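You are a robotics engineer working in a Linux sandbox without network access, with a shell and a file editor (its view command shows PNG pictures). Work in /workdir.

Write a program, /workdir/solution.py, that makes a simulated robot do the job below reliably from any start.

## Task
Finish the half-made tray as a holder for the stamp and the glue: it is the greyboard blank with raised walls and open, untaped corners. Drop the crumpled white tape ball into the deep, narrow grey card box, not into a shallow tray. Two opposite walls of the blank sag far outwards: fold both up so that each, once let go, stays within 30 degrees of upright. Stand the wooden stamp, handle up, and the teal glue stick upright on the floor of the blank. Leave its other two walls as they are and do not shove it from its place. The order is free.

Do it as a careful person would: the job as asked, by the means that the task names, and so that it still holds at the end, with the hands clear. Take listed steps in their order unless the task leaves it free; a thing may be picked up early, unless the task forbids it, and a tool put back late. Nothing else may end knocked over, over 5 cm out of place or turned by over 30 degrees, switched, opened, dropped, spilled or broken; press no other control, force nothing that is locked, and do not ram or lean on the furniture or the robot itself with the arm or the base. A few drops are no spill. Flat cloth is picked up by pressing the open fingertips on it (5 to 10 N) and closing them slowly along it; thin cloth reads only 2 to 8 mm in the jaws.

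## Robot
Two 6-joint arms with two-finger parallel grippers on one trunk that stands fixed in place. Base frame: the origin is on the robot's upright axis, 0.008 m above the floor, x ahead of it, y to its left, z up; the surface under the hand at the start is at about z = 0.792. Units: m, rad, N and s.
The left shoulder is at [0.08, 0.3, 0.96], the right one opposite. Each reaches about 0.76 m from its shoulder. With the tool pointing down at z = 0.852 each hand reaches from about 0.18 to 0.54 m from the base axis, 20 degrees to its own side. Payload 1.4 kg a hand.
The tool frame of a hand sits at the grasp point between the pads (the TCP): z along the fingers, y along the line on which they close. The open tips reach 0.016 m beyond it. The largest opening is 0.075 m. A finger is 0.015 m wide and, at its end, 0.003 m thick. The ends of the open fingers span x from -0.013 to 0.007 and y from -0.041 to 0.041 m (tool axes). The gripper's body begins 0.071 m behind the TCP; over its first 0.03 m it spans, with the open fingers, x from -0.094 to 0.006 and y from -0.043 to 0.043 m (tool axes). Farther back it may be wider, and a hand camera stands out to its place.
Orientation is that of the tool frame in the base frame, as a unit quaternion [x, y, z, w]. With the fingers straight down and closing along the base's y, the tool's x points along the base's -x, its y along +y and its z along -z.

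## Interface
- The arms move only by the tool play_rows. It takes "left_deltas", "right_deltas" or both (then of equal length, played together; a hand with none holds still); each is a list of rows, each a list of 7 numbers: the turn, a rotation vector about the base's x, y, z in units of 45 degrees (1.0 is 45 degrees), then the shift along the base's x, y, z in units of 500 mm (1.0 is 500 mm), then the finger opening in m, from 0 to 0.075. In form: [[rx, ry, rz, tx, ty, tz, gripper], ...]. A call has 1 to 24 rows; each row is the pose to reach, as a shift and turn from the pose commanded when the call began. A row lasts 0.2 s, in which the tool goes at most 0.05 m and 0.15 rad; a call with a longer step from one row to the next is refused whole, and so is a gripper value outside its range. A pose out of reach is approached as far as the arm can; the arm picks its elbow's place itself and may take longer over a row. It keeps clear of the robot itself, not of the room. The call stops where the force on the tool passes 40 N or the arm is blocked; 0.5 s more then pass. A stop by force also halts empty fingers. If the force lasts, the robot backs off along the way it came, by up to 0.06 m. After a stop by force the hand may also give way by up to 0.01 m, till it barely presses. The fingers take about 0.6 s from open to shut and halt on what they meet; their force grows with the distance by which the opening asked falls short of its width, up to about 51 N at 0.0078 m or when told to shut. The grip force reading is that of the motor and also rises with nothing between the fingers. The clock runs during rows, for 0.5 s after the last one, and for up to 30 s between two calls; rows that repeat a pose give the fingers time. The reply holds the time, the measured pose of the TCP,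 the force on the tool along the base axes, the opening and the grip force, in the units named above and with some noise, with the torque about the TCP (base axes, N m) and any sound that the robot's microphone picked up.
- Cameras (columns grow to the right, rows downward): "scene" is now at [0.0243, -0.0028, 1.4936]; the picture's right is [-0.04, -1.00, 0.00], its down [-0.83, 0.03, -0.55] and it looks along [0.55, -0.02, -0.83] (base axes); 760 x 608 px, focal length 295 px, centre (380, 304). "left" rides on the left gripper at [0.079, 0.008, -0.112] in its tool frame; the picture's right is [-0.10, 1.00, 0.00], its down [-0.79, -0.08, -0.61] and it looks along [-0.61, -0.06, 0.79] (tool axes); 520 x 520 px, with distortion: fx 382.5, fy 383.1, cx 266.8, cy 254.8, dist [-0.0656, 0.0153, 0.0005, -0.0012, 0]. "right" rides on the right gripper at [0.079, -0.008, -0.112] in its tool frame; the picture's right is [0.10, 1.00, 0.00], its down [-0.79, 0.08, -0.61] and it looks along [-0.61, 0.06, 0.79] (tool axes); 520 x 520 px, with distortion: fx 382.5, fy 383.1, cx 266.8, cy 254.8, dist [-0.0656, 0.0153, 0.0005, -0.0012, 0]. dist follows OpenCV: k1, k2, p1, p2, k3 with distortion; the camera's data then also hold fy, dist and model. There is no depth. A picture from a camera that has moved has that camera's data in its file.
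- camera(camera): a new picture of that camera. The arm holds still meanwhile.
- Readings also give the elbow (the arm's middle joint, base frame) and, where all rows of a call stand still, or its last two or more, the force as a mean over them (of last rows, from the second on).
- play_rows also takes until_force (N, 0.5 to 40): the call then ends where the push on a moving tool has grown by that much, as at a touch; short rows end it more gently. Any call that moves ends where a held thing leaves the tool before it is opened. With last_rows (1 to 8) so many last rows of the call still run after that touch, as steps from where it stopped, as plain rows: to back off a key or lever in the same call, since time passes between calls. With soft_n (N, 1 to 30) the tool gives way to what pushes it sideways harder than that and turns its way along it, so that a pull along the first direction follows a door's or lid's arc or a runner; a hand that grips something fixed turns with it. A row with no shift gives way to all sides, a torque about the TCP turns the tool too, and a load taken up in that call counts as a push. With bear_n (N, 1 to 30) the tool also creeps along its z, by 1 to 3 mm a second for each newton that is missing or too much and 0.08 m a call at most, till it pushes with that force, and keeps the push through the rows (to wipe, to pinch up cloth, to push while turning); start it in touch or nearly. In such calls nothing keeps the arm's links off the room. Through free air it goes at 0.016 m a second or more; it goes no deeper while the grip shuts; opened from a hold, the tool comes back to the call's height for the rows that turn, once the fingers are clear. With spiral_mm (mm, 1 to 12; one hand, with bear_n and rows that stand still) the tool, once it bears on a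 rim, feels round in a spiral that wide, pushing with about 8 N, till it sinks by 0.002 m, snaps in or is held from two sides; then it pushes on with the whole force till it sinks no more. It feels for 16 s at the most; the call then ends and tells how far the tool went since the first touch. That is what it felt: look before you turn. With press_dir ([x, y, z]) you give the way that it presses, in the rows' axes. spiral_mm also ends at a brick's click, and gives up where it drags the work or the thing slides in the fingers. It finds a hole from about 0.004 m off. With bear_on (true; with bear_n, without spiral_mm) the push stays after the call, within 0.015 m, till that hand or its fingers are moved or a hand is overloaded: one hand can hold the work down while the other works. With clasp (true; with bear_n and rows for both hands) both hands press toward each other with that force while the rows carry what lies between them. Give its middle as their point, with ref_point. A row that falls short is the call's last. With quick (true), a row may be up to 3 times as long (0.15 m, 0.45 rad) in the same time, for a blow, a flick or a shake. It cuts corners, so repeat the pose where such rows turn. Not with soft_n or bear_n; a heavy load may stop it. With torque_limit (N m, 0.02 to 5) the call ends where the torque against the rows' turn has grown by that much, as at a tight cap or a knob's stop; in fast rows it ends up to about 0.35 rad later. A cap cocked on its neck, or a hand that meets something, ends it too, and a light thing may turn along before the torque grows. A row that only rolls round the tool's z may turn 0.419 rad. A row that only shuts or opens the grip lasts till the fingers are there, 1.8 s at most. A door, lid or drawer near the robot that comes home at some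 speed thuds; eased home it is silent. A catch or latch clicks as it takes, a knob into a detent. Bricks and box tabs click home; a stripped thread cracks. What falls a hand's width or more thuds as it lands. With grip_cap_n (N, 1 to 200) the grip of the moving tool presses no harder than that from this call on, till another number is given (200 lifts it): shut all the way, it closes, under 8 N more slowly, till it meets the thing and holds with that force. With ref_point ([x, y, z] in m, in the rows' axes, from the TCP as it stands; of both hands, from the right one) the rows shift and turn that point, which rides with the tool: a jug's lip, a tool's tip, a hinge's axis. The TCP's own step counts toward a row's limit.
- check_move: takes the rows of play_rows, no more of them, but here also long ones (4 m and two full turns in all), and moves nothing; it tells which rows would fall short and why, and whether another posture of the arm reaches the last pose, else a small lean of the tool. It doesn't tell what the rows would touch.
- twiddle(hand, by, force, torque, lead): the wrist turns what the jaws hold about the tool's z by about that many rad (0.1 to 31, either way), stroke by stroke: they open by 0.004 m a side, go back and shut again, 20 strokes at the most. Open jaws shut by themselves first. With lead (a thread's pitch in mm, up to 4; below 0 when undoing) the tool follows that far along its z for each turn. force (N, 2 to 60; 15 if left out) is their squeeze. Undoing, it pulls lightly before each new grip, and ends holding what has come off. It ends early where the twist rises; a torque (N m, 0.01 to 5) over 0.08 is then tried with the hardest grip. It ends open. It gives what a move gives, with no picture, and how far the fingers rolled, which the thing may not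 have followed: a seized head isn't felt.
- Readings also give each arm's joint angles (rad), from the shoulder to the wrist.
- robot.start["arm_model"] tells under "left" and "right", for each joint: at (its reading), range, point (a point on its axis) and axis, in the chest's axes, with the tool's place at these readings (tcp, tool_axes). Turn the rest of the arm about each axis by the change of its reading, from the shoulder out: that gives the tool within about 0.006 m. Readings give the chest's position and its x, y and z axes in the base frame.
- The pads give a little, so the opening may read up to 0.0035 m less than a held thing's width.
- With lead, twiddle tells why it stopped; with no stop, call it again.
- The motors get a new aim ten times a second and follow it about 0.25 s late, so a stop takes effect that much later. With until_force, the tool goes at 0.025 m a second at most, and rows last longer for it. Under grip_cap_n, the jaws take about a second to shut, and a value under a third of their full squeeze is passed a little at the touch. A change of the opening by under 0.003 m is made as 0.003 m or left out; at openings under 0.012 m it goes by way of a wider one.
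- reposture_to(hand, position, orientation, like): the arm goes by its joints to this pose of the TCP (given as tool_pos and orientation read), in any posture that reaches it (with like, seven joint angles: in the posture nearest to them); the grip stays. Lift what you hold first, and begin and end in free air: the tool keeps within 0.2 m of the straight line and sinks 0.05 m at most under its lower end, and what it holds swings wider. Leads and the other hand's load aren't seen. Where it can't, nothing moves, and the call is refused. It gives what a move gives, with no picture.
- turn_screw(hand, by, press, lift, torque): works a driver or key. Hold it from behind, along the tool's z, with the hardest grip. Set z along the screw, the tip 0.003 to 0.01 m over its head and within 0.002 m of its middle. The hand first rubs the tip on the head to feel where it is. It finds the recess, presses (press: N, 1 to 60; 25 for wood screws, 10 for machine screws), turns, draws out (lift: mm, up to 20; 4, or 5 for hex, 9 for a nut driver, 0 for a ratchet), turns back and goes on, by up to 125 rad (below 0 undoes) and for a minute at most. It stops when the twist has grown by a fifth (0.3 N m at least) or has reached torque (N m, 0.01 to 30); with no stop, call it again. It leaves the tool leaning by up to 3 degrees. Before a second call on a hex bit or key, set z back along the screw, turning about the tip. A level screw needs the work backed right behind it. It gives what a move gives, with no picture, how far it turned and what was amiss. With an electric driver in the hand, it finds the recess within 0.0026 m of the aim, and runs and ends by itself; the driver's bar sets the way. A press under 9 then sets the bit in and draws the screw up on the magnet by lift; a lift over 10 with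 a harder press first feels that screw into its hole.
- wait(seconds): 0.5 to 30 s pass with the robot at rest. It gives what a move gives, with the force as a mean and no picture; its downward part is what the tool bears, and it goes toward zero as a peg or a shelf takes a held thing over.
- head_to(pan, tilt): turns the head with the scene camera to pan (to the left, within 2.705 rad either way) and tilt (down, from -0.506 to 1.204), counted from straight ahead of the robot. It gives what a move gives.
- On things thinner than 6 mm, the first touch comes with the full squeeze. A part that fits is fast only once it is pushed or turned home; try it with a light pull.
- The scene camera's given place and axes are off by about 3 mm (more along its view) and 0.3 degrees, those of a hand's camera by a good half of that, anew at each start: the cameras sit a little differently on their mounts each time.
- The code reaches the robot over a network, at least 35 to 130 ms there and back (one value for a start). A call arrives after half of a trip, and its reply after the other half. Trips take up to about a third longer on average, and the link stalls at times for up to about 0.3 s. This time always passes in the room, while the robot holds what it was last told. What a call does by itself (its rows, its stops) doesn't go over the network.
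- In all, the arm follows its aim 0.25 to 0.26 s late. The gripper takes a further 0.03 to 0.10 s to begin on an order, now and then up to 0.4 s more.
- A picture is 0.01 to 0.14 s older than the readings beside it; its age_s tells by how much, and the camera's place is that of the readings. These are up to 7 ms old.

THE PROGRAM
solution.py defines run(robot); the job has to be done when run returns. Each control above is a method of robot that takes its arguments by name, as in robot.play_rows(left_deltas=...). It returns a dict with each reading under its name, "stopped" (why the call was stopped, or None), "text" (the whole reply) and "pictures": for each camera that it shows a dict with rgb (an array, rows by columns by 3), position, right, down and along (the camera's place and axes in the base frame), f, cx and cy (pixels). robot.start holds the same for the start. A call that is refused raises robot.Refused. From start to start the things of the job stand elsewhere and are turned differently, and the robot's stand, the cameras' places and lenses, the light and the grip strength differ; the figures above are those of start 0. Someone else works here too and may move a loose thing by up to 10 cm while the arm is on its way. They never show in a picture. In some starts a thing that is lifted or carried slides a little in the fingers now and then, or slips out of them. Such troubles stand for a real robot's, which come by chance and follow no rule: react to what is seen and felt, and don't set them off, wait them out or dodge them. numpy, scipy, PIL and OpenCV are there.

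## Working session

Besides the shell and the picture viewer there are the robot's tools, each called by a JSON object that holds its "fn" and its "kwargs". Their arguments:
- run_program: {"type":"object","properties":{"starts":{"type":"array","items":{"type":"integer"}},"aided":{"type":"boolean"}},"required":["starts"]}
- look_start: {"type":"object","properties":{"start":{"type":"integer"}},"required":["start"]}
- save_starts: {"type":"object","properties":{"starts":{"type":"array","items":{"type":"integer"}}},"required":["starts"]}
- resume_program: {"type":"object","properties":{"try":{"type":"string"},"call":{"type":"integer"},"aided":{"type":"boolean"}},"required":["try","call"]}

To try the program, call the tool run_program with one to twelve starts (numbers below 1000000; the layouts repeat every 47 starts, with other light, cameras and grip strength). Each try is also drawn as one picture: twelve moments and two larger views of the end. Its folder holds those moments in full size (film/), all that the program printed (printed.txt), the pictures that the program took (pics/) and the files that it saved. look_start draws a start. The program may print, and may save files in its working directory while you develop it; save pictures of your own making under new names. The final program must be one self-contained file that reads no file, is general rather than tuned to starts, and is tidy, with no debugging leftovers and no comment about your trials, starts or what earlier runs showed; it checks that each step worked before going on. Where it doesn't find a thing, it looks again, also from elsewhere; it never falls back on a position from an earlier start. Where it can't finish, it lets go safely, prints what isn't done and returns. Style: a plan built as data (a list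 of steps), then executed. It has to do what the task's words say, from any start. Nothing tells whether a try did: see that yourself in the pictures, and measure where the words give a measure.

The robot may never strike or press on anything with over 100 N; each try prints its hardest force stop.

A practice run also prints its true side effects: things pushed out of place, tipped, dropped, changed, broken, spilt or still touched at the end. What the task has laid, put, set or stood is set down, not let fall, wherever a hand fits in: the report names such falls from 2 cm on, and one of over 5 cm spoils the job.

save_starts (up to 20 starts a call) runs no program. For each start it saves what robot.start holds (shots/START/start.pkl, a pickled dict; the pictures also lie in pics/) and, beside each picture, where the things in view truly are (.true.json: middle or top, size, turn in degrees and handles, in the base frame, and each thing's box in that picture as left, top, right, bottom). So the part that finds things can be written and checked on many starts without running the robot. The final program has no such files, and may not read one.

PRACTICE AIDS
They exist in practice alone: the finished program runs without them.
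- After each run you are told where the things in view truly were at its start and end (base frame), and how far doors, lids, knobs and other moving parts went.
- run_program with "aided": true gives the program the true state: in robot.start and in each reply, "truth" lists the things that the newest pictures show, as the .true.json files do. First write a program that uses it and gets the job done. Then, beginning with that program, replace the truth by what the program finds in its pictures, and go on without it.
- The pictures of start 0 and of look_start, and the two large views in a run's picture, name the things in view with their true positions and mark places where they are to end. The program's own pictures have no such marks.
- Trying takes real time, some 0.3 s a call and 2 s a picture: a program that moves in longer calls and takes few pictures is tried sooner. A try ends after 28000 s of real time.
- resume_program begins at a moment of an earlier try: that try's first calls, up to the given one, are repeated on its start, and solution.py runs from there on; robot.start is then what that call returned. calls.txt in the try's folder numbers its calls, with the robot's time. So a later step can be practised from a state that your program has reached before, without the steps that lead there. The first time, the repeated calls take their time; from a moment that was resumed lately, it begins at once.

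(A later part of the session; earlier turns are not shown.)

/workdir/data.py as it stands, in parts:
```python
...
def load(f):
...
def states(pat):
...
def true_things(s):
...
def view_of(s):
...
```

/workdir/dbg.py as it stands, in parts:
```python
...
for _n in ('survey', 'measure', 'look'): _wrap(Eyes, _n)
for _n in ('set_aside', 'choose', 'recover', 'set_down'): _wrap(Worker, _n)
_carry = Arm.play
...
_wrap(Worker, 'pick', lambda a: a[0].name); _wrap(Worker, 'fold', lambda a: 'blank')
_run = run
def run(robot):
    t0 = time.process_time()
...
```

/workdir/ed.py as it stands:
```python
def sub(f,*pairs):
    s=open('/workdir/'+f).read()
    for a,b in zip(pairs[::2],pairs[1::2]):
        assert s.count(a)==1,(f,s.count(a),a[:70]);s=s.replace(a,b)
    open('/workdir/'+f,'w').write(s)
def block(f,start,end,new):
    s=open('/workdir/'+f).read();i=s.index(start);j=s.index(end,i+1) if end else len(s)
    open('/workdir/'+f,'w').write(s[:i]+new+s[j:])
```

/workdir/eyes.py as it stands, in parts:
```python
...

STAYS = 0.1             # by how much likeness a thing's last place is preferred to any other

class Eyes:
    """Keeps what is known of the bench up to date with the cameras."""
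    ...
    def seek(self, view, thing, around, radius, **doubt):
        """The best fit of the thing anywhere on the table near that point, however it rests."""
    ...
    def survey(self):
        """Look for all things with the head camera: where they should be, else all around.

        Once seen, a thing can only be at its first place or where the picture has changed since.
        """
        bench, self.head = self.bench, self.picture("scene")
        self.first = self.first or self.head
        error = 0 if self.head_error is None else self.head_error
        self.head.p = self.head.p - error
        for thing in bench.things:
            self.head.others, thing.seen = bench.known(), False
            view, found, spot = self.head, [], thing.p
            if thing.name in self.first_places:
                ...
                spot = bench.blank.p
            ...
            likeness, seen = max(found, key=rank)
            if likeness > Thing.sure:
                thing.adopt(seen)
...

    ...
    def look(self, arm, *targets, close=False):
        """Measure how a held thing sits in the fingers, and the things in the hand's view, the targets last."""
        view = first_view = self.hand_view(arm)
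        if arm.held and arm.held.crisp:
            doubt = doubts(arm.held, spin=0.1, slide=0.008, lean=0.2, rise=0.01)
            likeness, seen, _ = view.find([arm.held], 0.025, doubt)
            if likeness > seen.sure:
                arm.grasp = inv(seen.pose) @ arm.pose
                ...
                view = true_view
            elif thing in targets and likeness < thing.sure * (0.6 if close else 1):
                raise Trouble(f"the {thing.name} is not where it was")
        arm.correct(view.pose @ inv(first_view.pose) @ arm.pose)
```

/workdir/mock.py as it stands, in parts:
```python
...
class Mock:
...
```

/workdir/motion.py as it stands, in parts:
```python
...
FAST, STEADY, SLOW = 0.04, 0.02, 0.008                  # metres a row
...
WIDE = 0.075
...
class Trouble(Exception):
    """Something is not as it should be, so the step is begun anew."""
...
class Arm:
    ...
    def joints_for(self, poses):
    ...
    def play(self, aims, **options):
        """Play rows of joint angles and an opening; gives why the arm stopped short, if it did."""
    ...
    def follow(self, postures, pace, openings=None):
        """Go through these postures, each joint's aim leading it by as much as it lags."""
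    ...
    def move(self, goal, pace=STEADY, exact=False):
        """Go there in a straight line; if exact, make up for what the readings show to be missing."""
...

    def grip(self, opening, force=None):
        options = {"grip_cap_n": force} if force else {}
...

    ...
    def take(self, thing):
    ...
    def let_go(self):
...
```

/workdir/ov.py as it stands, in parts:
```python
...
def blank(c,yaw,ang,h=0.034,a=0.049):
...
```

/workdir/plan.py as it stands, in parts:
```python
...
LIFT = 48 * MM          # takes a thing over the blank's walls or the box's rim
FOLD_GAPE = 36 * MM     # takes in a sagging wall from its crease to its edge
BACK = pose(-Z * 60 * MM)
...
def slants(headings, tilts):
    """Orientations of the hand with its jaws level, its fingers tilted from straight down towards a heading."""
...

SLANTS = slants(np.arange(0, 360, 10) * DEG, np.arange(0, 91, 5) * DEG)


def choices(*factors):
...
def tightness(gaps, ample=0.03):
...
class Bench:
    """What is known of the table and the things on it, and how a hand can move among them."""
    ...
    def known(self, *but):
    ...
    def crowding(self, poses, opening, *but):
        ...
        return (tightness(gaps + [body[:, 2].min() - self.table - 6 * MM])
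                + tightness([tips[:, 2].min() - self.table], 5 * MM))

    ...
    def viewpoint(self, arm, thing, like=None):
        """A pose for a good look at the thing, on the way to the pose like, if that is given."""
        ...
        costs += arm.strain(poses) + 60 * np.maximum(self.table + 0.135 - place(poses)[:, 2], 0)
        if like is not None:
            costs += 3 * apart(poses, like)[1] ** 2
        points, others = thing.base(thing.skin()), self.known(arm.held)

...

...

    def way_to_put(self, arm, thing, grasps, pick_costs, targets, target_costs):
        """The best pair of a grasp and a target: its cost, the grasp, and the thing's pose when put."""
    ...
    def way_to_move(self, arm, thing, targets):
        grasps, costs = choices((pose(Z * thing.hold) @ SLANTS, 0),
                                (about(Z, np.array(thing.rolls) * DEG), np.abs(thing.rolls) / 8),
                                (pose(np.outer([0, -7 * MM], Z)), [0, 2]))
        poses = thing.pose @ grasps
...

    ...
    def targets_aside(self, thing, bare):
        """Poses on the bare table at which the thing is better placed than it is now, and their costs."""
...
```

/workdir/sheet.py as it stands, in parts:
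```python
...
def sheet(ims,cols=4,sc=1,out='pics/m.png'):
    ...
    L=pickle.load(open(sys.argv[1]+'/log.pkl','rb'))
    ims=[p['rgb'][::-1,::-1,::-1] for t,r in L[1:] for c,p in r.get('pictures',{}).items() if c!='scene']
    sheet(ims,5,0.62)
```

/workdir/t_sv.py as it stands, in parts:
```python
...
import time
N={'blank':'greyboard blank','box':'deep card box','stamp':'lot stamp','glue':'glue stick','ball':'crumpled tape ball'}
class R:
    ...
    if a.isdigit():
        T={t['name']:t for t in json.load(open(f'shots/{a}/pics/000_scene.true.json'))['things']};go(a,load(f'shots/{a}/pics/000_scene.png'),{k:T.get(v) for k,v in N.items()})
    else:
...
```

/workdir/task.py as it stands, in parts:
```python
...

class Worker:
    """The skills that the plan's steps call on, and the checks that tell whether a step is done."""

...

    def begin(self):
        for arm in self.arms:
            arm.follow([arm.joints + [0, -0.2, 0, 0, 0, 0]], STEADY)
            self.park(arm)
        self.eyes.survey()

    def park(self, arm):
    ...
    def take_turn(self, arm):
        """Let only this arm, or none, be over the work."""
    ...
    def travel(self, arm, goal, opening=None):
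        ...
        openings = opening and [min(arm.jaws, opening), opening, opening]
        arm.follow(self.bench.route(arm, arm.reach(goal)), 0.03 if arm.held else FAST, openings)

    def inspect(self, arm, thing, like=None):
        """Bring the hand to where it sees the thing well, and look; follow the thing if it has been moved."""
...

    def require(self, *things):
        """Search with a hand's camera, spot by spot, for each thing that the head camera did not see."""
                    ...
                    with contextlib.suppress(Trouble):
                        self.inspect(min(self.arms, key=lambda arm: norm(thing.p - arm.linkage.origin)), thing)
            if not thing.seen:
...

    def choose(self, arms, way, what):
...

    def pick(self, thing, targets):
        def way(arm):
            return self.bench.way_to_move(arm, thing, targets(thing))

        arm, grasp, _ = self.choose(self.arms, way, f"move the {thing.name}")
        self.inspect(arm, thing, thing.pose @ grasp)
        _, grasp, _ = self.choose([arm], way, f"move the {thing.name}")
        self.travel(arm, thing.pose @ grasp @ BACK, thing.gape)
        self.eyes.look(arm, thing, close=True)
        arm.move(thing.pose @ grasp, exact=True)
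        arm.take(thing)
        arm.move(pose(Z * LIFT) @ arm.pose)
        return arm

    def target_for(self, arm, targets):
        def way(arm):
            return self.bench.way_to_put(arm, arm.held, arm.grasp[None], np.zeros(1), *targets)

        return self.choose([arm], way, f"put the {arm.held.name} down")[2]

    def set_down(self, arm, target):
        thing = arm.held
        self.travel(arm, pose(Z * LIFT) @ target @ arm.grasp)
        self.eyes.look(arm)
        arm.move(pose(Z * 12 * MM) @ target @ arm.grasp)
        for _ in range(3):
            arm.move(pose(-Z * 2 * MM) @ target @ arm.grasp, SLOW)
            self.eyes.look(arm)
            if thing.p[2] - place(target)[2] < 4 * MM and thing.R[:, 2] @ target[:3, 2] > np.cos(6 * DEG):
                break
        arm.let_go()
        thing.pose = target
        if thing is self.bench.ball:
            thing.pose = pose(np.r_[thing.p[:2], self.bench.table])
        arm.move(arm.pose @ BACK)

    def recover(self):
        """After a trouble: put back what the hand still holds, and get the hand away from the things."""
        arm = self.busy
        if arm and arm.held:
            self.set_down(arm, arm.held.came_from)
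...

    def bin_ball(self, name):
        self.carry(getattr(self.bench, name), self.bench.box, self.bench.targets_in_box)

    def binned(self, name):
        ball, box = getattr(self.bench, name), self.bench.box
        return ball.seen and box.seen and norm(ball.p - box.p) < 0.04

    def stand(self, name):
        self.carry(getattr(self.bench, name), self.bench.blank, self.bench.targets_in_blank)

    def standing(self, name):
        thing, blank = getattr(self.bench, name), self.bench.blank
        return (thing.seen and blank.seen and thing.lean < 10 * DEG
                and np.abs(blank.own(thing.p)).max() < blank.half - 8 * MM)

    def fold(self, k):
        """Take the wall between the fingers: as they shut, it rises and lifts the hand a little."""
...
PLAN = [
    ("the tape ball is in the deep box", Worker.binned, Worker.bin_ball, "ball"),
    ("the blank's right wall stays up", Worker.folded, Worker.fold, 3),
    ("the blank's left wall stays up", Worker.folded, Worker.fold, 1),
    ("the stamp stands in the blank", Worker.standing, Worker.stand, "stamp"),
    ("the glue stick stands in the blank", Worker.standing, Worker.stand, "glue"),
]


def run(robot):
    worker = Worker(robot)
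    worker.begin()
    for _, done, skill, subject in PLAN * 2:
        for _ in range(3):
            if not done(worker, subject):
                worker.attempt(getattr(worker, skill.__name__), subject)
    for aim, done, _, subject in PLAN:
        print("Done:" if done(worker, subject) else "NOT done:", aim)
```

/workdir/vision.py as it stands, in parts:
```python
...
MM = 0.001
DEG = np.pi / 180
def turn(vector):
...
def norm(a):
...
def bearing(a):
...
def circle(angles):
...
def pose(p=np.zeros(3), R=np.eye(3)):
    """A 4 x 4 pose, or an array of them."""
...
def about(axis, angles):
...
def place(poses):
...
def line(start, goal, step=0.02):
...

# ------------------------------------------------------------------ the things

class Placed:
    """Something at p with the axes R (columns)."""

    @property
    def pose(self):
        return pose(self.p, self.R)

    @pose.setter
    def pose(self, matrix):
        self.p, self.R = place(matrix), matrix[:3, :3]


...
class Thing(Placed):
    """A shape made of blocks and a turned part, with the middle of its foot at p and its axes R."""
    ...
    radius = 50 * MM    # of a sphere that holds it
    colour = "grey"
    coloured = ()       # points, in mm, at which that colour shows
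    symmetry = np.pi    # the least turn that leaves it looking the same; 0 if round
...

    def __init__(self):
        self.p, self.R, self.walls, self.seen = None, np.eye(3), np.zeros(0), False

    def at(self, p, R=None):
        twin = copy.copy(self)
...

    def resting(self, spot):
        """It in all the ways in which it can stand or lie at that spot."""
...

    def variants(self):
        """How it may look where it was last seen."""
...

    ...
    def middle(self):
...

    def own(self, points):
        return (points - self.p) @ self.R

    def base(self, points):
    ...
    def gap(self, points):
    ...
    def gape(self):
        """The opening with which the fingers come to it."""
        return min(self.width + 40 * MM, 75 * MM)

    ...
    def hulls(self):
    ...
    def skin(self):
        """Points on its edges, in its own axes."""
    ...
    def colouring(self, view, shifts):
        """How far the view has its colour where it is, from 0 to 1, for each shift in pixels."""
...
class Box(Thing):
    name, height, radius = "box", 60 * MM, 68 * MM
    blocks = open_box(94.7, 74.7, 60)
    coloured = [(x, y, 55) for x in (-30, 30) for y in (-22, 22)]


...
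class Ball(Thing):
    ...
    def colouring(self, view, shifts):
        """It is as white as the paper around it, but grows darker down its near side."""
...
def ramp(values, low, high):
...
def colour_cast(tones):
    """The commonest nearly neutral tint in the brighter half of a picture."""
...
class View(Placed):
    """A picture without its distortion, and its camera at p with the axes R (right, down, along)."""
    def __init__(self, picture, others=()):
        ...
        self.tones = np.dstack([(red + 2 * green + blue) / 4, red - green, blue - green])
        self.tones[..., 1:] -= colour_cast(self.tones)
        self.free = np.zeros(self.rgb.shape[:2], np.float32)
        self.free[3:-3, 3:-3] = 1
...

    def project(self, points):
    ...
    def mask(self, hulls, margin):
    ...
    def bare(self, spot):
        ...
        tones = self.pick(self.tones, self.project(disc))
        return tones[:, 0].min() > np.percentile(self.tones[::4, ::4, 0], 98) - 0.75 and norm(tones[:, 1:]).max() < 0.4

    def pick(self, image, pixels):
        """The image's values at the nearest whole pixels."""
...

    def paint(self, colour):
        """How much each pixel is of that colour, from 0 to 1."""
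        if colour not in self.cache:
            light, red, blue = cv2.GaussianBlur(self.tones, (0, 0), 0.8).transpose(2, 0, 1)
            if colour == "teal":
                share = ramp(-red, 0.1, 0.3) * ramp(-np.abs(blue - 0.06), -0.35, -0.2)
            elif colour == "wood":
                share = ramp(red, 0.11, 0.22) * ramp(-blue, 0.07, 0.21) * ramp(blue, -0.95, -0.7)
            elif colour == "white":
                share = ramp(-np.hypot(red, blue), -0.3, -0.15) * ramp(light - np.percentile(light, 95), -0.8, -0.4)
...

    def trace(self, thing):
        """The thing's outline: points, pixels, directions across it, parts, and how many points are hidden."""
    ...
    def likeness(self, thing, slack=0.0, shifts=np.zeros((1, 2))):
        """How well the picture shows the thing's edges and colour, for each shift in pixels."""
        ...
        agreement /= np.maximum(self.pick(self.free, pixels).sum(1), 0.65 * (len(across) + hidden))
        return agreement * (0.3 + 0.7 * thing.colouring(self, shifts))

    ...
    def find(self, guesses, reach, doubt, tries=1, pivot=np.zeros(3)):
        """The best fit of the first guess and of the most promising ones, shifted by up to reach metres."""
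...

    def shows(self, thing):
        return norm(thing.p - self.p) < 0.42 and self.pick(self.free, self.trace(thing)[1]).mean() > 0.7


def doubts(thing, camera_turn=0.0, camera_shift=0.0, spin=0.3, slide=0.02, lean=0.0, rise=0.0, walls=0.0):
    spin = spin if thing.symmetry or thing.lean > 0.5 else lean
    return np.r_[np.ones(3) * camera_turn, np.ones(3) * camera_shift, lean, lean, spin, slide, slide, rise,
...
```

```bash
cd /workdir && cat > t_fp.py <<'E'
from data import *
from sheet import sheet
import time
N={'blank':'greyboard blank','box':'deep card box','stamp':'lot stamp','glue':'glue stick','ball':'crumpled tape ball'}
name=sys.argv[1];rows=[];ims=[]
class R:
    def __init__(s,J):s.start={'pictures':{'scene':J}}
for a in sys.argv[2:]:
    T={t['name']:t for t in json.load(open(f'shots/{a}/pics/000_scene.true.json'))['things']}
    if N[name] not in T:continue
    b=Bench();e=Eyes(R(load(f'shots/{a}/pics/000_scene.png')),b);v=e.head;t=T[N[name]]
    th=getattr(b,name).at(np.r_[t['centre'][:2],.8],turn(Z*(t['yaw']+90*(name=='blank'))*DEG))
    l,th,_=v.find([th],.025,doubts(th));v.mask(th.hulls(),2);v.cache={};t0=time.time()
    f,fb=e.seek(v,th,e.work,.5);rows.append([l,f,l-f,time.time()-t0])
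    for ll,x,tag in((l,th,'T'),(f,fb,'F')):
        im=cv2.resize(cv2.getRectSubPix(v.rgb,(70,70),tuple(v.project(x.middle)))[...,::-1],(140,140));
        for u in (v.trace(x)[1]-v.project(x.middle))*2+70:cv2.circle(im,tuple(u.astype(int)),0,(0,255,0))
        cv2.putText(im,f'{tag}{ll:.2f} {a} r{norm(x.p[:2]):.2f}',(2,14),0,.42,(0,0,255),1);ims.append((tag,ll,im))
print(name);print(np.percentile(rows,[0,10,50,90,100],axis=0).T)
sheet([x[2] for x in sorted([x for x in ims if x[0]=='T'],key=lambda x:x[1])[:4]+sorted([x for x in ims if x[0]=='F'],key=lambda x:-x[1])[:7]],11,out=f'pics/{name}.png')
E
export OMP_NUM_THREADS=1; L="$(seq 0 46) $(seq 5001 5019)"; timeout 560 python3 t_fp.py box $L > a.txt 2>&1 & timeout 560 python3 t_fp.py blank $(seq 0 2 46) $(seq 5001 5019) > b.txt 2>&1; wait; cat a.txt b.txt;  python3 -c "
import cv2,numpy as np;cv2.imwrite('pics/m.png',np.vstack([cv2.imread(f'pics/{i}.png') for i in ('box','blank')]))"
```

```text
box
[[ 0.36  0.52  0.59  0.63  0.69]
 [ 0.35  0.38  0.44  0.51  0.55]
 [-0.08  0.06  0.14  0.23  0.28]
 [ 3.35  6.13  8.34 10.49 12.05]]
blank
[[ 0.3   0.58  0.62  0.66  0.67]
 [ 0.31  0.33  0.38  0.43  0.48]
 [-0.13  0.18  0.24  0.3   0.31]
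 [ 6.69  7.07  9.31 11.85 12.78]]
```

View /workdir/pics/m.png

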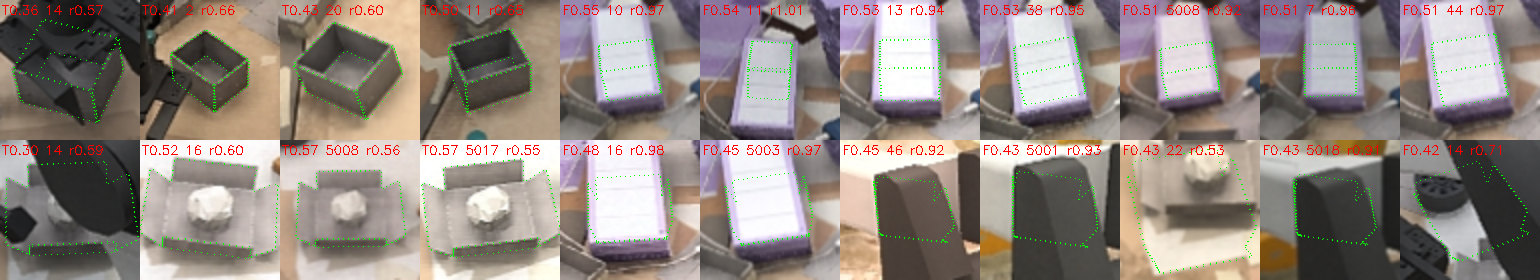

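```bash
cd /workdir && cat > t_c2.py <<'E'
from data import *
N={'blank':'greyboard blank','box':'deep card box','stamp':'lot stamp','glue':'glue stick'}
out={}
def add(k,v,th):
    px=v.project(th.base(np.array(th.coloured)*MM));t=v.pick(cv2.GaussianBlur(v.tones,(0,0),.8),px)[v.pick(v.free,px)>0]
    if len(t):out.setdefault(k,[]).append([*(np.median(t,0)-[np.percentile(v.tones[...,0],95),0,0]),th.colouring(v,np.zeros((1,2)))[0],v.likeness(th)[0]])
for a in [*range(47),4701,*range(5001,5020)]:
    T={t['name']:t for t in json.load(open(f'shots/{a}/pics/000_scene.true.json'))['things']};v=View(load(f'shots/{a}/pics/000_scene.png'))
    for name in N:
        if N[name] not in T or a in(14,37):continue
        t=T[N[name]];th=getattr(Bench(),name).at(np.r_[t['centre'][:2],.8],turn(Z*(t['yaw']+90*(name=='blank'))*DEG))
        l,th,_=v.find([th],.025,doubts(th))
        if l>.35:add(('head',name),v,th)
for s in states('runs/01[59]_*'):
    if s['arm'] and s['what']=='look' and not s['arm']['held'] and s['call']%3==0:
        v=view_of(s);T=true_things(s);v.others=list(T.values())
        for name in N:
            if name in T and v.shows(T[name]):
                l,th,w=v.find([T[name]],.02,doubts(T[name],.02,.004))
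                if l>.35:add(('hand',name),w,th)
for k,v in out.items():print(k,len(v),*np.percentile(v,[0,10,50,90,100],axis=0).T)
E
OMP_NUM_THREADS=1 timeout 500 python3 t_c2.py
```

```text
('head', 'blank') 65 [-0.34 -0.31 -0.27 -0.23 -0.17] [0.01 0.01 0.02 0.03 0.03] [0.03 0.04 0.05 0.06 0.06] [1. 1. 1. 1. 1.] [0.52 0.58 0.62 0.66 0.67]
('head', 'box') 65 [-1.22 -1.15 -1.06 -0.95 -0.86] [0.   0.01 0.02 0.03 0.05] [0.03 0.05 0.06 0.07 0.08] [1. 1. 1. 1. 1.] [0.41 0.53 0.59 0.63 0.69]
('head', 'stamp') 64 [-1.03 -0.87 -0.73 -0.65 -0.6 ] [0.23 0.25 0.27 0.29 0.32] [-0.37 -0.34 -0.3  -0.27 -0.23] [0.83 0.93 1.   1.   1.  ] [0.36 0.53 0.64 0.71 0.75]
('head', 'glue') 63 [-1.37 -1.23 -1.02 -0.75 -0.56] [-0.66 -0.63 -0.52 -0.47 -0.44] [0.01 0.02 0.05 0.07 0.08] [1. 1. 1. 1. 1.] [0.44 0.51 0.56 0.59 0.65]
('hand', 'blank') 52 [-0.78 -0.68 -0.36 -0.3  -0.19] [0.   0.01 0.01 0.02 0.05] [-0.    0.02  0.02  0.03  0.04] [0.67 1.   1.   1.   1.  ] [0.46 0.56 0.7  0.77 0.84]
('hand', 'stamp') 46 [-1.32 -1.24 -1.1  -0.93 -0.67] [0.27 0.28 0.29 0.3  0.31] [-0.39 -0.39 -0.36 -0.33 -0.31] [0.83 0.92 1.   1.   1.  ] [0.42 0.63 0.71 0.78 0.82]
('hand', 'box') 25 [-1.66 -1.55 -1.1  -0.78 -0.74] [-0.21 -0.    0.01  0.02  0.04] [0.01 0.01 0.03 0.05 0.07] [0.5  0.75 1.   1.   1.  ] [0.36 0.5  0.66 0.74 0.75]
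('hand', 'glue') 31 [-1.5  -1.38 -1.28 -1.13 -0.95] [-0.78 -0.69 -0.63 -0.52 -0.48] [-0.02 -0.01  0.02  0.04  0.06] [1. 1. 1. 1. 1.] [0.55 0.65 0.72 0.77 0.79]
```

```bash
cd /workdir && python3 - <<'E'
from ed import *
block('vision.py','    def paint(self','    def trace','''    def paint(self, colour):
        """How much each pixel is of that colour, from 0 to 1."""
        if colour not in self.cache:
            tones, (low, high) = cv2.GaussianBlur(self.tones, (0, 0), 0.8), np.transpose(colour)
            beyond = np.maximum(low - tones, tones - high) / [0.25, 0.1, 0.1]
            self.cache[colour] = np.clip(1 - beyond, 0, 1).prod(2) * self.free
        return self.cache[colour]

''')
sub('vision.py',
'''# ------------------------------------------------------------------ the things

''','''# ------------------------------------------------------------------ the things

# Colours as ranges of logarithmic tones: light against white, red against green, blue against green.
WHITE = (-0.5, 1), (-0.17, 0.17), (-0.17, 0.17)
GREY = (-0.8, -0.2), (-0.05, 0.09), (-0.04, 0.11)
SHADED_GREY = (-1.7, -0.65), (-0.05, 0.09), (-0.04, 0.12)
WOOD = (-1.7, -0.4), (0.21, 0.5), (-0.65, -0.19)
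TEAL = (-2, -0.3), (-1.5, -0.25), (-0.16, 0.28)


''',
'''    colour = "grey"
''','''    colour = GREY
''',
'''    name, height, radius = "box", 60 * MM, 68 * MM
''','''    name, height, radius, colour = "box", 60 * MM, 68 * MM, SHADED_GREY
''',
'"wood"','WOOD','"teal"','TEAL','"white"','WHITE',
'''        self.tones[..., 1:] -= colour_cast(self.tones)
''','''        self.tones -= np.r_[np.percentile(self.tones[..., 0], 95), colour_cast(self.tones)]
''',
'''        return tones[:, 0].min() > np.percentile(self.tones[::4, ::4, 0], 98) - 0.75 and norm(tones[:, 1:]).max() < 0.4
''','''        return tones[:, 0].min() > -0.7 and norm(tones[:, 1:]).max() < 0.4
''')
E
export OMP_NUM_THREADS=1; L="$(seq 0 46) $(seq 5001 5019)"; (timeout 330 python3 t_fp.py box $L; timeout 240 python3 t_fp.py glue $L) > a.txt 2>&1 & (timeout 300 python3 t_fp.py blank $(seq 0 2 46) $(seq 5001 5019); timeout 270 python3 t_fp.py stamp $L) > b.txt 2>&1; wait; cat a.txt b.txt;  python3 -c "
import cv2,numpy as np;cv2.imwrite('pics/m.png',np.vstack([cv2.imread(f'pics/{i}.png') for i in ('box','blank','glue','stamp')]))"
```

```text
box
[[0.36 0.47 0.57 0.62 0.69]
 [0.26 0.28 0.33 0.36 0.42]
 [0.01 0.12 0.25 0.31 0.41]
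 [1.95 2.6  4.37 5.78 6.51]]
glue
[[0.15 0.49 0.56 0.6  0.65]
 [0.   0.02 0.05 0.2  0.25]
 [0.06 0.31 0.49 0.56 0.6 ]
 [0.3  0.58 0.66 0.76 0.8 ]]
blank
[[ 0.12  0.54  0.57  0.61  0.66]
 [ 0.29  0.3   0.33  0.35  0.39]
 [-0.22  0.2   0.25  0.29  0.34]
 [ 3.48  4.38  5.69  7.66  9.17]][ WARN:0@0.021] global loadsave.cpp:275 findDecoder imread_('pics/stamp.png'): can't open/read file: check file path/integrity
Traceback (most recent call last):
  File "<string>", line 2, in <module>
    import cv2,numpy as np;cv2.imwrite('pics/m.png',np.vstack([cv2.imread(f'pics/{i}.png') for i in ('box','blank','glue','stamp')]))
                                                    ~~~~~~~~~^^^^^^^^^^^^^^^^^^^^^^^^^^^^^^^^^^^^^^^^^^^^^^^^^^^^^^^^^^^^^^^^^^^^^^^
ValueError: all the input arrays must have same number of dimensions, but the array at index 0 has 3 dimension(s) and the array at index 3 has 2 dimension(s)
```

View /workdir/pics/m.png

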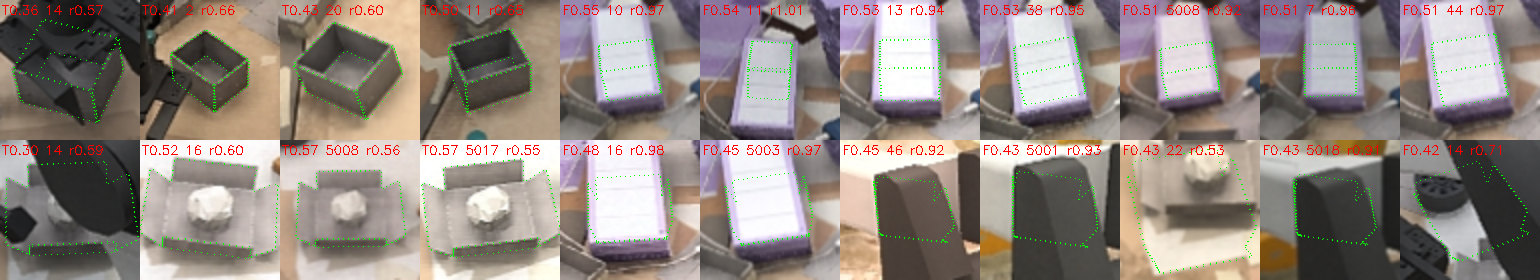

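```bash
cd /workdir && python3 - <<'E'
from ed import *
sub('vision.py','GREY = (-0.8, -0.2)','GREY = (-0.8, -0.16)','(-1.7, -0.65)','(-1.7, -0.55)',
"agreement * (0.3 + 0.7 * thing.colouring(self, shifts))","agreement * ramp(thing.colouring(self, shifts), -0.3, 0.9)")
E
export OMP_NUM_THREADS=1; L="$(seq 0 46) $(seq 5001 5019)"; (timeout 560 python3 t_fp.py box $L) > a.txt 2>&1 & (timeout 560 python3 t_fp.py stamp $(seq 0 46) $(seq 5001 5010)) > b.txt 2>&1; wait; cat a.txt b.txt;  python3 -c "
import cv2,numpy as np;cv2.imwrite('pics/m.png',np.vstack([cv2.imread(f'pics/{i}.png') for i in ('box','glue','stamp')]))"
```

```text
box
[[0.36 0.5  0.59 0.63 0.69]
 [0.27 0.29 0.34 0.38 0.42]
 [0.03 0.15 0.24 0.31 0.41]
 [2.25 3.02 5.11 6.41 7.75]]
stamp
[[ 0.23  0.51  0.65  0.71  0.76]
 [ 0.17  0.25  0.33  0.38  0.52]
 [-0.11  0.13  0.33  0.42  0.5 ]
 [ 1.97  3.86  6.53  8.09  9.01]]
```

View /workdir/pics/m.png

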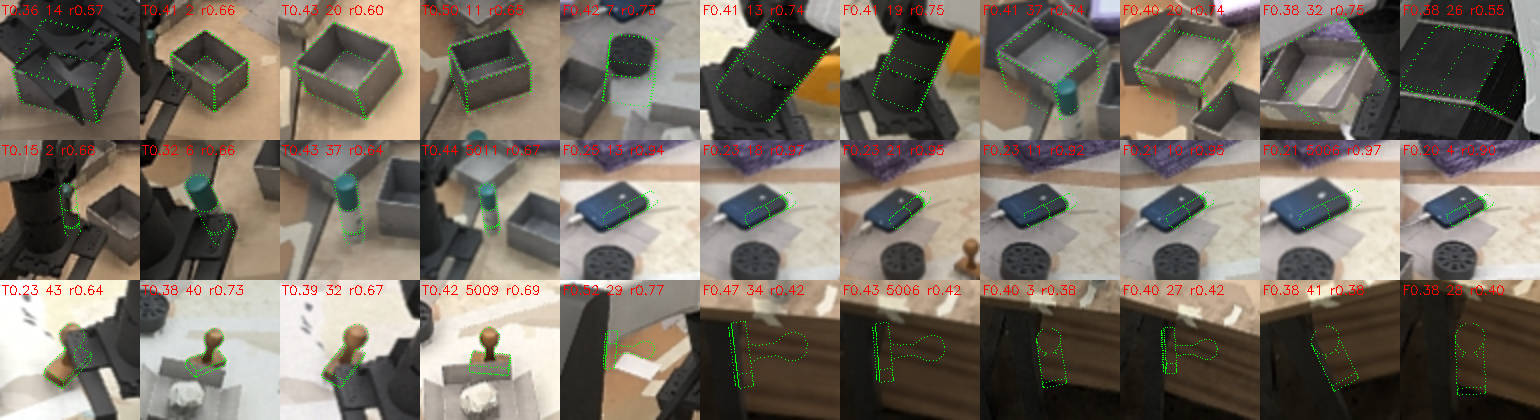

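```bash
cd /workdir && cat > t_c3.py <<'E'
from data import *
P=np.array([(x,y,z) for z in (8,30,54) for x in (-38,0,38) for y in (-28,0,28)])*MM;A={'box':[],'tray':[]}
for a in [*range(47),*range(5001,5020)]:
    if a==14:continue
    TT=json.load(open(f'shots/{a}/pics/000_scene.true.json'))['things'];v=View(load(f'shots/{a}/pics/000_scene.png'));T={t['name']:t for t in TT}
    t=T['deep card box'];b=Box().at(np.r_[t['centre'][:2],.8],turn(Z*t['yaw']*DEG));l,b,_=v.find([b],.025,doubts(b))
    A['box'].append(np.r_[l,np.sort(v.pick(v.tones[...,0],v.project(b.base(P))).reshape(3,9),1)[:,[0,4,8]].ravel()])
    if a in(14,37,20,32,2,7,13,26,29,5003,5008,5011):
        bl=T['greyboard blank'];e=Eyes.__new__(Eyes);e.bench=Bench();v.mask(b.hulls(),2);v.cache={}
        c=np.r_[bl['centre'][:2],.8]+turn(Z*(bl['yaw']+92)*DEG)@[.18,.34,0]
        l,b=e.seek(v,b,c,.05);A['tray'].append(np.r_[l,np.sort(v.pick(v.tones[...,0],v.project(b.base(P))).reshape(3,9),1)[:,[0,4,8]].ravel()]) if l>.28 and a in (37,20,32) else 0
print(np.percentile(A['box'],[0,50,100],axis=0));print(np.array(A['tray']))
E
OMP_NUM_THREADS=1 timeout 500 python3 t_c3.py
```

```text
[[ 0.41 -1.7  -1.09 -0.88 -2.01 -1.2  -0.88 -2.28 -1.27 -0.95]
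 [ 0.59 -1.07 -0.84 -0.5  -1.48 -0.85 -0.63 -1.35 -1.07 -0.37]
 [ 0.69 -0.89 -0.65 -0.03 -1.17 -0.65 -0.06 -1.06 -0.83 -0.04]]
[[ 0.39 -1.1  -0.42 -0.24 -1.   -0.67 -0.31 -1.09 -0.43 -0.22]
 [ 0.3  -0.92 -0.52 -0.35 -1.04 -0.69 -0.39 -1.14 -0.98 -0.4 ]
 [ 0.41 -1.11 -0.59 -0.27 -1.   -0.6  -0.27 -1.1  -0.53 -0.27]]
```

```bash
cd /workdir && python3 - <<'E'
from ed import *
sub('vision.py','(-1.7, -0.55)','(-1.7, -0.65)',"[(x, y, 55) for x in (-30, 30) for y in (-22, 22)]","list(itertools.product((-34, 0, 34), (-22, 22), (10, 52)))")
E
export OMP_NUM_THREADS=1; (timeout 560 python3 t_fp.py box $(seq 0 46) $(seq 5001 5019)) > a.txt 2>&1 & timeout 500 python3 t_c2.py | sed -E 's/\[[^]]*\] \[[^]]*\] \[[^]]*\] (\[[^]]*\] \[[^]]*\])$/\1/'; wait; cat a.txt
```

```text
('head', 'blank') 65 [0.83 0.86 0.92 0.99 1.  ] [0.52 0.58 0.61 0.65 0.67]
('head', 'box') 65 [0.79 0.88 0.94 1.   1.  ] [0.41 0.52 0.59 0.63 0.69]
('head', 'stamp') 64 [0.67 0.91 1.   1.   1.  ] [0.38 0.56 0.65 0.71 0.76]
('head', 'glue') 63 [0.97 1.   1.   1.   1.  ] [0.44 0.51 0.56 0.59 0.65]
('hand', 'blank') 52 [0.59 0.77 0.89 1.   1.  ] [0.46 0.56 0.68 0.76 0.82]
('hand', 'stamp') 46 [0.83 0.92 1.   1.   1.  ] [0.45 0.63 0.71 0.78 0.82]
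('hand', 'box') 24 [0.6  0.73 0.83 0.94 0.96] [0.41 0.57 0.64 0.7  0.75]
('hand', 'glue') 31 [1. 1. 1. 1. 1.] [0.55 0.65 0.72 0.77 0.79]
box
[[0.36 0.51 0.59 0.63 0.69]
 [0.25 0.28 0.32 0.38 0.42]
 [0.09 0.18 0.26 0.31 0.4 ]
 [1.86 2.38 3.86 5.86 6.97]]
```

```bash
cd /workdir && cat >> data.py <<'E'
def believed(s):
    b=Bench();b.table=s['table']
    for t in b.things:t.p,t.R,t.walls=s['things'][t.name]
    return b
E
cat > t_wh.py <<'E'
from data import *
out={};rng=np.random.default_rng(0);last=None
for s in states('runs/019_*'):
    a=s['arm']
    if not a or not a['held'] or s['targets']:last=None;continue
    if last:continue
    last=1;b=believed(s);held=getattr(b,a['held']);w=b.box if held is b.ball else b.blank
    if norm((held.p-w.p)[:2])>.06:continue
    v=view_of(s);v.others=b.known();v.mask(held.hulls(),8);d=doubts(w,.7*DEG,3*MM)
    l=v.find([w],.01,d,3,place(v.tool))[0];vis=v.pick(v.free,v.trace(w)[1]).mean()
    f=[v.find([w.at(w.p+circle(rng.uniform(0,7))*rng.uniform(.04,.1))],.01,d,3,place(v.tool))[0] for _ in range(3)]
    out.setdefault(w.name,[]).append([l,vis,max(f)])
for k,v in out.items():print(k);print(np.array(sorted(v)).T)
E
OMP_NUM_THREADS=1 timeout 500 python3 t_wh.py; python3 show.py runs/019_start9 121 124 129
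```

```text
box
[[0.   0.46 0.49 0.62 0.66 0.71 0.73 0.79]
 [0.   0.61 0.92 0.6  0.61 0.66 0.62 0.57]
 [0.   0.19 0.09 0.15 0.16 0.19 0.29 0.16]]
blank
[[0.07 0.08 0.13 0.18 0.2  0.29 0.3  0.34 0.41 0.48 0.5  0.51 0.53 0.61 0.62 0.62 0.67]
 [0.08 0.15 0.37 0.17 0.23 0.37 0.24 0.43 0.46 0.45 0.49 0.45 0.46 0.42 0.84 0.67 0.57]
 [0.1  0.1  0.22 0.11 0.02 0.23 0.05 0.05 0.07 0.08 0.15 0.08 0.1  0.14 0.08 0.14 0.07]]
```

View /workdir/pics/m.png

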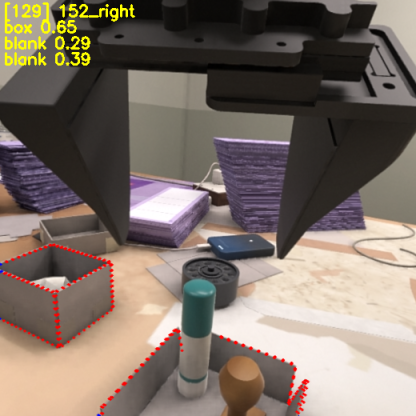

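```bash
cd /workdir && python3 - <<'E'
from ed import *
sub('vision.py',"""    def shows(self, thing):
        return norm(thing.p - self.p) < 0.42 and self.pick(self.free, self.trace(thing)[1]).mean() > 0.7
""","""    def shows(self, thing, share=0.7):
        return norm(thing.p - self.p) < 0.42 and self.pick(self.free, self.trace(thing)[1]).mean() > share
""","""        self.p, self.R, self.walls, self.seen = None, np.eye(3), np.zeros(0), False
""","""        self.p, self.R, self.walls, self.seen = None, np.eye(3), np.zeros(0), False
        self.came_from = None
""")
sub('eyes.py',"""            elif thing in targets and likeness < thing.sure * (0.6 if close else 1):
""","""            elif wide or thing in targets and view.shows(thing, 0.4) and likeness < 0.6 * thing.sure:
""","if likeness > Thing.sure:","if likeness > GLIMPSE:",
"""STAYS = 0.1 ""","""GLIMPSE = 0.36          # the least likeness that counts from as far off as the head camera
STAYS = 0.1 """)
sub('plan.py',"""        if like is not None:
""","""        if arm.held and arm.held.crisp:
            costs += 16 * (1 - (poses @ inv(arm.grasp))[:, 2, 2])
        if like is not None:
""")
block('task.py','    def pick(self','    def bin_ball','''    def pick(self, thing, targets):
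        def way(arm):
            return self.bench.way_to_move(arm, thing, targets(thing))

        try:
            arm, grasp, _ = self.choose(self.arms, way, f"move the {thing.name}")
        except NoWay:
            self.inspect(self.nearest(thing), thing)
            arm, grasp, _ = self.choose(self.arms, way, f"move the {thing.name}")
        self.inspect(arm, thing, thing.pose @ grasp)
        _, grasp, _ = self.choose([arm], way, f"move the {thing.name}")
        self.travel(arm, thing.pose @ grasp @ BACK, thing.gape)
        self.eyes.look(arm, thing, close=True)
        arm.move(thing.pose @ grasp, exact=True)
        arm.take(thing)
        arm.move(pose(Z * LIFT) @ arm.pose)
        return arm

    def target_for(self, arm, targets):
        def way(arm):
            return self.bench.way_to_put(arm, arm.held, arm.grasp[None], np.zeros(1), *targets)

        return self.choose([arm], way, f"put the {arm.held.name} down")[2]

    def set_down(self, arm, target, *holders):
        """Bring the held thing to the target, which follows its holder, if it has one, and let go."""
        thing, believed = arm.held, [holder.pose for holder in holders]
        self.travel(arm, pose(Z * LIFT) @ target @ arm.grasp)
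        self.eyes.look(arm, *holders, close=True)
        for holder, before in zip(holders, believed):
            target = holder.pose @ inv(before) @ target
        arm.move(pose(Z * 12 * MM) @ target @ arm.grasp)
        for _ in range(3):
            arm.move(pose(-Z * 2 * MM) @ target @ arm.grasp, SLOW)
            self.eyes.look(arm)
            if thing.p[2] - place(target)[2] < 4 * MM and thing.R[:, 2] @ target[:3, 2] > np.cos(6 * DEG):
                break
        arm.let_go()
        thing.pose = target
        if thing is self.bench.ball:
            thing.pose = pose(np.r_[thing.middle[:2], self.bench.table])
        arm.move(arm.pose @ BACK)

    def clear(self, arm):
        """Put back what the hand still holds, and take the hand away from the things."""
        if arm.held:
            self.set_down(arm, arm.held.came_from)
        elif place(arm.pose)[2] < self.bench.table + 0.1:
            arm.grip(max(arm.opening, FOLD_GAPE))
            arm.move(arm.pose @ BACK)
        self.take_turn(None)

    def attempt(self, skill, subject):
        """Try the skill; then clear the hand away and see what has come of it."""
        with reported():
            skill(self, subject)
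        for _ in range(3):
            if self.busy:
                with reported():
                    self.clear(self.busy)
        if self.busy:
            raise Trouble(f"the {self.busy.side} hand cannot get clear")
        self.eyes.survey()

    def give_up(self):
        """Lower what a hand still holds until it touches, let it go, and draw back."""
        for arm in self.arms:
            if arm.held:
                with reported():
                    arm.lower(min(hull[:, 2].min() for hull in arm.held.hulls()) - self.bench.table)
                    arm.let_go()
                    arm.move(arm.pose @ BACK)

    def set_aside(self, thing):
        """Move a thing to a bare spot at which it is easier to reach and out of the way."""
        def targets(_):
            return self.bench.targets_aside(thing, self.eyes.head.bare)

        arm = self.pick(thing, targets)
        self.set_down(arm, self.target_for(arm, targets(thing)))

    def carry(self, thing, holder, targets):
        try:
            arm = self.pick(thing, targets)
        except NoWay:
            self.set_aside(thing)
            return
        self.inspect(arm, holder, self.target_for(arm, targets(thing)) @ arm.grasp)
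        self.set_down(arm, self.target_for(arm, targets(thing)), holder)
        self.travel(arm, self.bench.viewpoint(arm, holder, arm.pose), WIDE)
        self.eyes.look(arm, holder, *[thing] * thing.crisp)

''')
sub('task.py',"""        self.carry(getattr(self.bench, name), self.bench.box, self.bench.targets_in_box)
""","""        ball, box = getattr(self.bench, name), self.bench.box
        self.require(self.bench.blank, box, ball)
        if not self.binned(name):
            self.carry(ball, box, self.bench.targets_in_box)
""","""        self.carry(getattr(self.bench, name), self.bench.blank, self.bench.targets_in_blank)
""","""        thing, blank = getattr(self.bench, name), self.bench.blank
        self.require(blank, thing)
        if not self.standing(name):
            self.carry(thing, blank, self.bench.targets_in_blank)
""","min(self.arms, key=lambda arm: norm(thing.p - arm.linkage.origin)), thing)","self.nearest(thing), thing)",
"""    def require(self""","""    def nearest(self, thing):
        return min(self.arms, key=lambda arm: norm(thing.p - arm.linkage.origin))

    def require(self""","0.03 if arm.held else FAST","STEADY if arm.held else FAST",
"""class Worker:""","""@contextlib.contextmanager
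def reported():
    try:
        yield
    except Trouble as trouble:
        print(f"Trouble: {trouble}.")


class Worker:""",
"""            arm.follow([arm.joints + [0, -0.2, 0, 0, 0, 0]], STEADY)
            self.park(arm)
""","""            with reported():
                arm.follow([arm.joints + [0, -0.2, 0, 0, 0, 0]], STEADY)
                self.park(arm)
""")
block('task.py','def run(robot)',None,'''def run(robot):
    worker = Worker(robot)
    with reported():
        worker.begin()
        for _, done, skill, subject in PLAN * ROUNDS:
            for _ in range(ATTEMPTS):
                if not done(worker, subject):
                    worker.attempt(skill, subject)
    worker.give_up()
    for aim, done, _, subject in PLAN:
        print("Done:" if done(worker, subject) else "NOT done:", aim)
''')
sub('task.py','''Worker.stand, "glue"),
]
''','''Worker.stand, "glue"),
]
ROUNDS, ATTEMPTS = 2, 4     # a second round mends what a later step has undone
''')
sub('motion.py',"""    def grip(self, opening""","""    def lower(self, way):
        \"\"\"Go down by that much, or until something is touched.\"\"\"
        postures = self.joints_for(line(self.pose, pose(-Z * way) @ self.pose, SLOW))
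        self.play(np.c_[postures, np.full(len(postures), self.jaws)], until_force=8)

    def grip(self, opening""")
sub('dbg.py',"_run = run\n","PLAN = [(a, b, getattr(Worker, c.__name__), d) for a, b, c, d in PLAN]\n_run = run\n","'recover'","'clear'")
E
grep -n "targets_aside" -A16 plan.py | head -20
```

```text
172:    def targets_aside(self, thing, bare):
173-        """Poses on the bare table at which the thing is better placed than it is now, and their costs."""
174-        steps = np.arange(-6, 7) * 0.04
175-        spots = [spot for spot in self.blank.base(np.array([(x, y, 0) for x in steps[2:8] for y in steps]))
176-                 if bare(spot) and all(norm(other.p - spot) > other.radius + 0.035 for other in self.known(thing))]
177-        spots = sorted(spots, key=lambda spot: self.awkwardness(thing, pose(spot)))[:14]
178-        rests = [np.eye(4), pose(-np.r_[thing.middle[:2], self.table]) @ thing.pose][:1 + int(thing.lean > 1)]
179-        poses, _ = choices((pose(np.reshape(spots, (-1, 3))), 0), (about(Z, np.arange(0, 360, 15) * DEG), 0),
180-                           (rests, 0))
181-        costs = self.awkwardness(thing, poses)
182-        better = costs < self.awkwardness(thing, thing.pose) - 2
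183-        return poses[better], costs[better] - costs.min(initial=BLOCKED)
184-
185-    def way_to_fold(self, arm, k):
186-        """The cost, the hand's pose in the blank's axes with its fingertips over wall k's crease, and
187-        the same pose leaning inwards as far as it must while it comes down beside a neighbouring thing."""
188-        blank, out = self.blank, circle(k * np.pi / 2)
```

```bash
cd /workdir && python3 - <<'E'
from ed import *
block('vision.py','    def resting(self','    def variants','''    def fallen(self):
        """Its poses when it lies tipped over with its middle above the origin."""
        return [pose(Z * height * MM, turn(tip * DEG)) @ pose(-Z * self.height / 2) for tip, height in self.falls]

    def resting(self, spot):
        """It in all the ways in which it can stand or lie at that spot."""
        step = 0.014 / self.radius
        poses = [about(Z, bearing(spot) + np.arange(0, self.symmetry + 1e-6, step) - self.symmetry / 2)]
        poses += [about(Z, np.arange(0, 2 * np.pi, step)) @ fallen for fallen in self.fallen()]
        return [self.at(spot + place(rest), rest[:3, :3]) for rest in np.vstack(poses)]

''')
sub('vision.py','''    def own(self, points):''','''    @property
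    def lies(self):
        return bool(self.falls and self.lean > 1)

    def own(self, points):''',"min(self.width + 40 * MM, 75 * MM)","min(self.width + (22 if self.lies else 40) * MM, 75 * MM)",
"thing.symmetry or thing.lean > 0.5","thing.symmetry or thing.lies")
sub('plan.py',"""        rests = [np.eye(4), pose(-np.r_[thing.middle[:2], self.table]) @ thing.pose][:1 + int(thing.lean > 1)]
""","","(rests, 0))","([np.eye(4)] + thing.fallen() * thing.lies, 0))",
"""SLANTS = slants(np.arange(0, 360, 10) * DEG, np.arange(0, 91, 5) * DEG)
""","""SLANTS = slants(np.arange(0, 360, 10) * DEG, np.arange(0, 91, 5) * DEG)
ALL_SLANTS = slants(np.arange(0, 360, 10) * DEG, np.arange(0, 161, 10) * DEG)
""","(pose(Z * thing.hold) @ SLANTS, 0),","(pose(Z * thing.hold) @ (ALL_SLANTS if thing.lies else SLANTS), 0),",
"(pose(np.outer([0, -7 * MM], Z)), [0, 2])","(pose(np.outer([0, -(12 if thing.lies else 7) * MM], Z)), [0, 2])",
"tightness([tips[:, 2].min() - self.table], 5 * MM)","tightness([tips[:, 2].min() - self.table + 4 * MM], 9 * MM)")
E
cat > t_lie.py <<'E'
from mock import *
import mock
Eyes.look=lambda *a,**k:None
View.bare=lambda s,spot:s.blank.own(spot)[0]>-.085 and s.blank.own(spot)[0]<.05
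for n in map(int,sys.argv[2:]):
  name=sys.argv[1]
  for fi in range(1+(name=='stamp')):
    o='';t0=time.time()
    for yaw in range(0,360,45):
        m=Mock(n);th=m.T[name];th.pose=pose(th.p)@about(Z,yaw*DEG)@th.fallen()[fi];m.T['ball'].p=m.T['box'].p;m.T['blank'].walls=np.ones(4)*75*DEG;View.blank=m.T['blank']
        if name=='glue':m.T['stamp'].pose=m.T['blank'].pose@pose([0,-.024,.001])
        if min(t.gap(th.base(th.skin())) for t in m.T.values() if t is not th)<.002:o+=' .';continue
        w=Worker(m);msgs=[];task.print=mock.print=lambda *a:msgs.append(a);w.begin()
        for k in range(4):
            w.attempt(Worker.stand,name)
            if w.standing(name) or any('Trouble' in str(x) for x in msgs):break
        o+=f' {k+1}' if w.standing(name) else ' X'+str(k+1)+[str(x) for x in msgs+['Trouble: none'] if 'Trouble' in str(x)][0][25:35].replace(' ','_')
    print(n,name,fi,(m.T[name].came_from if m.T[name].came_from is not None else th.pose)[:2,3].round(2),o,round(time.time()-t0),flush=True)
E
export OMP_NUM_THREADS=1; timeout 560 python3 t_lie.py glue 0 3 9 17 31 46 14 > a.txt 2>&1 & timeout 560 python3 t_lie.py stamp 0 3 9 31 > b.txt 2>&1; wait; cat a.txt b.txt
```

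```text
Traceback (most recent call last):
  File "/workdir/t_lie.py", line 15, in <module>
    w.attempt(Worker.stand,name)
    ~~~~~~~~~^^^^^^^^^^^^^^^^^^^
  File "/workdir/task.py", line 149, in attempt
    raise Trouble(f"the {self.busy.side} hand cannot get clear")
motion.Trouble: the left hand cannot get clear
0 stamp 0 [ 0.7 -0.1]  X1y_to_move_ X1y_to_move_ X1y_to_move_ X1y_to_move_ X1y_to_move_ X1y_to_move_ X1y_to_move_ X1y_to_move_ 12
0 stamp 1 [ 0.7 -0.1]  X1y_to_move_ X1y_to_move_ X1y_to_move_ X1y_to_move_ X1y_to_move_ X1y_to_move_ X1y_to_move_ X1y_to_move_ 6
Traceback (most recent call last):
  File "/workdir/t_lie.py", line 15, in <module>
    w.attempt(Worker.stand,name)
    ~~~~~~~~~^^^^^^^^^^^^^^^^^^^
  File "/workdir/task.py", line 149, in attempt
    raise Trouble(f"the {self.busy.side} hand cannot get clear")
motion.Trouble: the right hand cannot get clear
```

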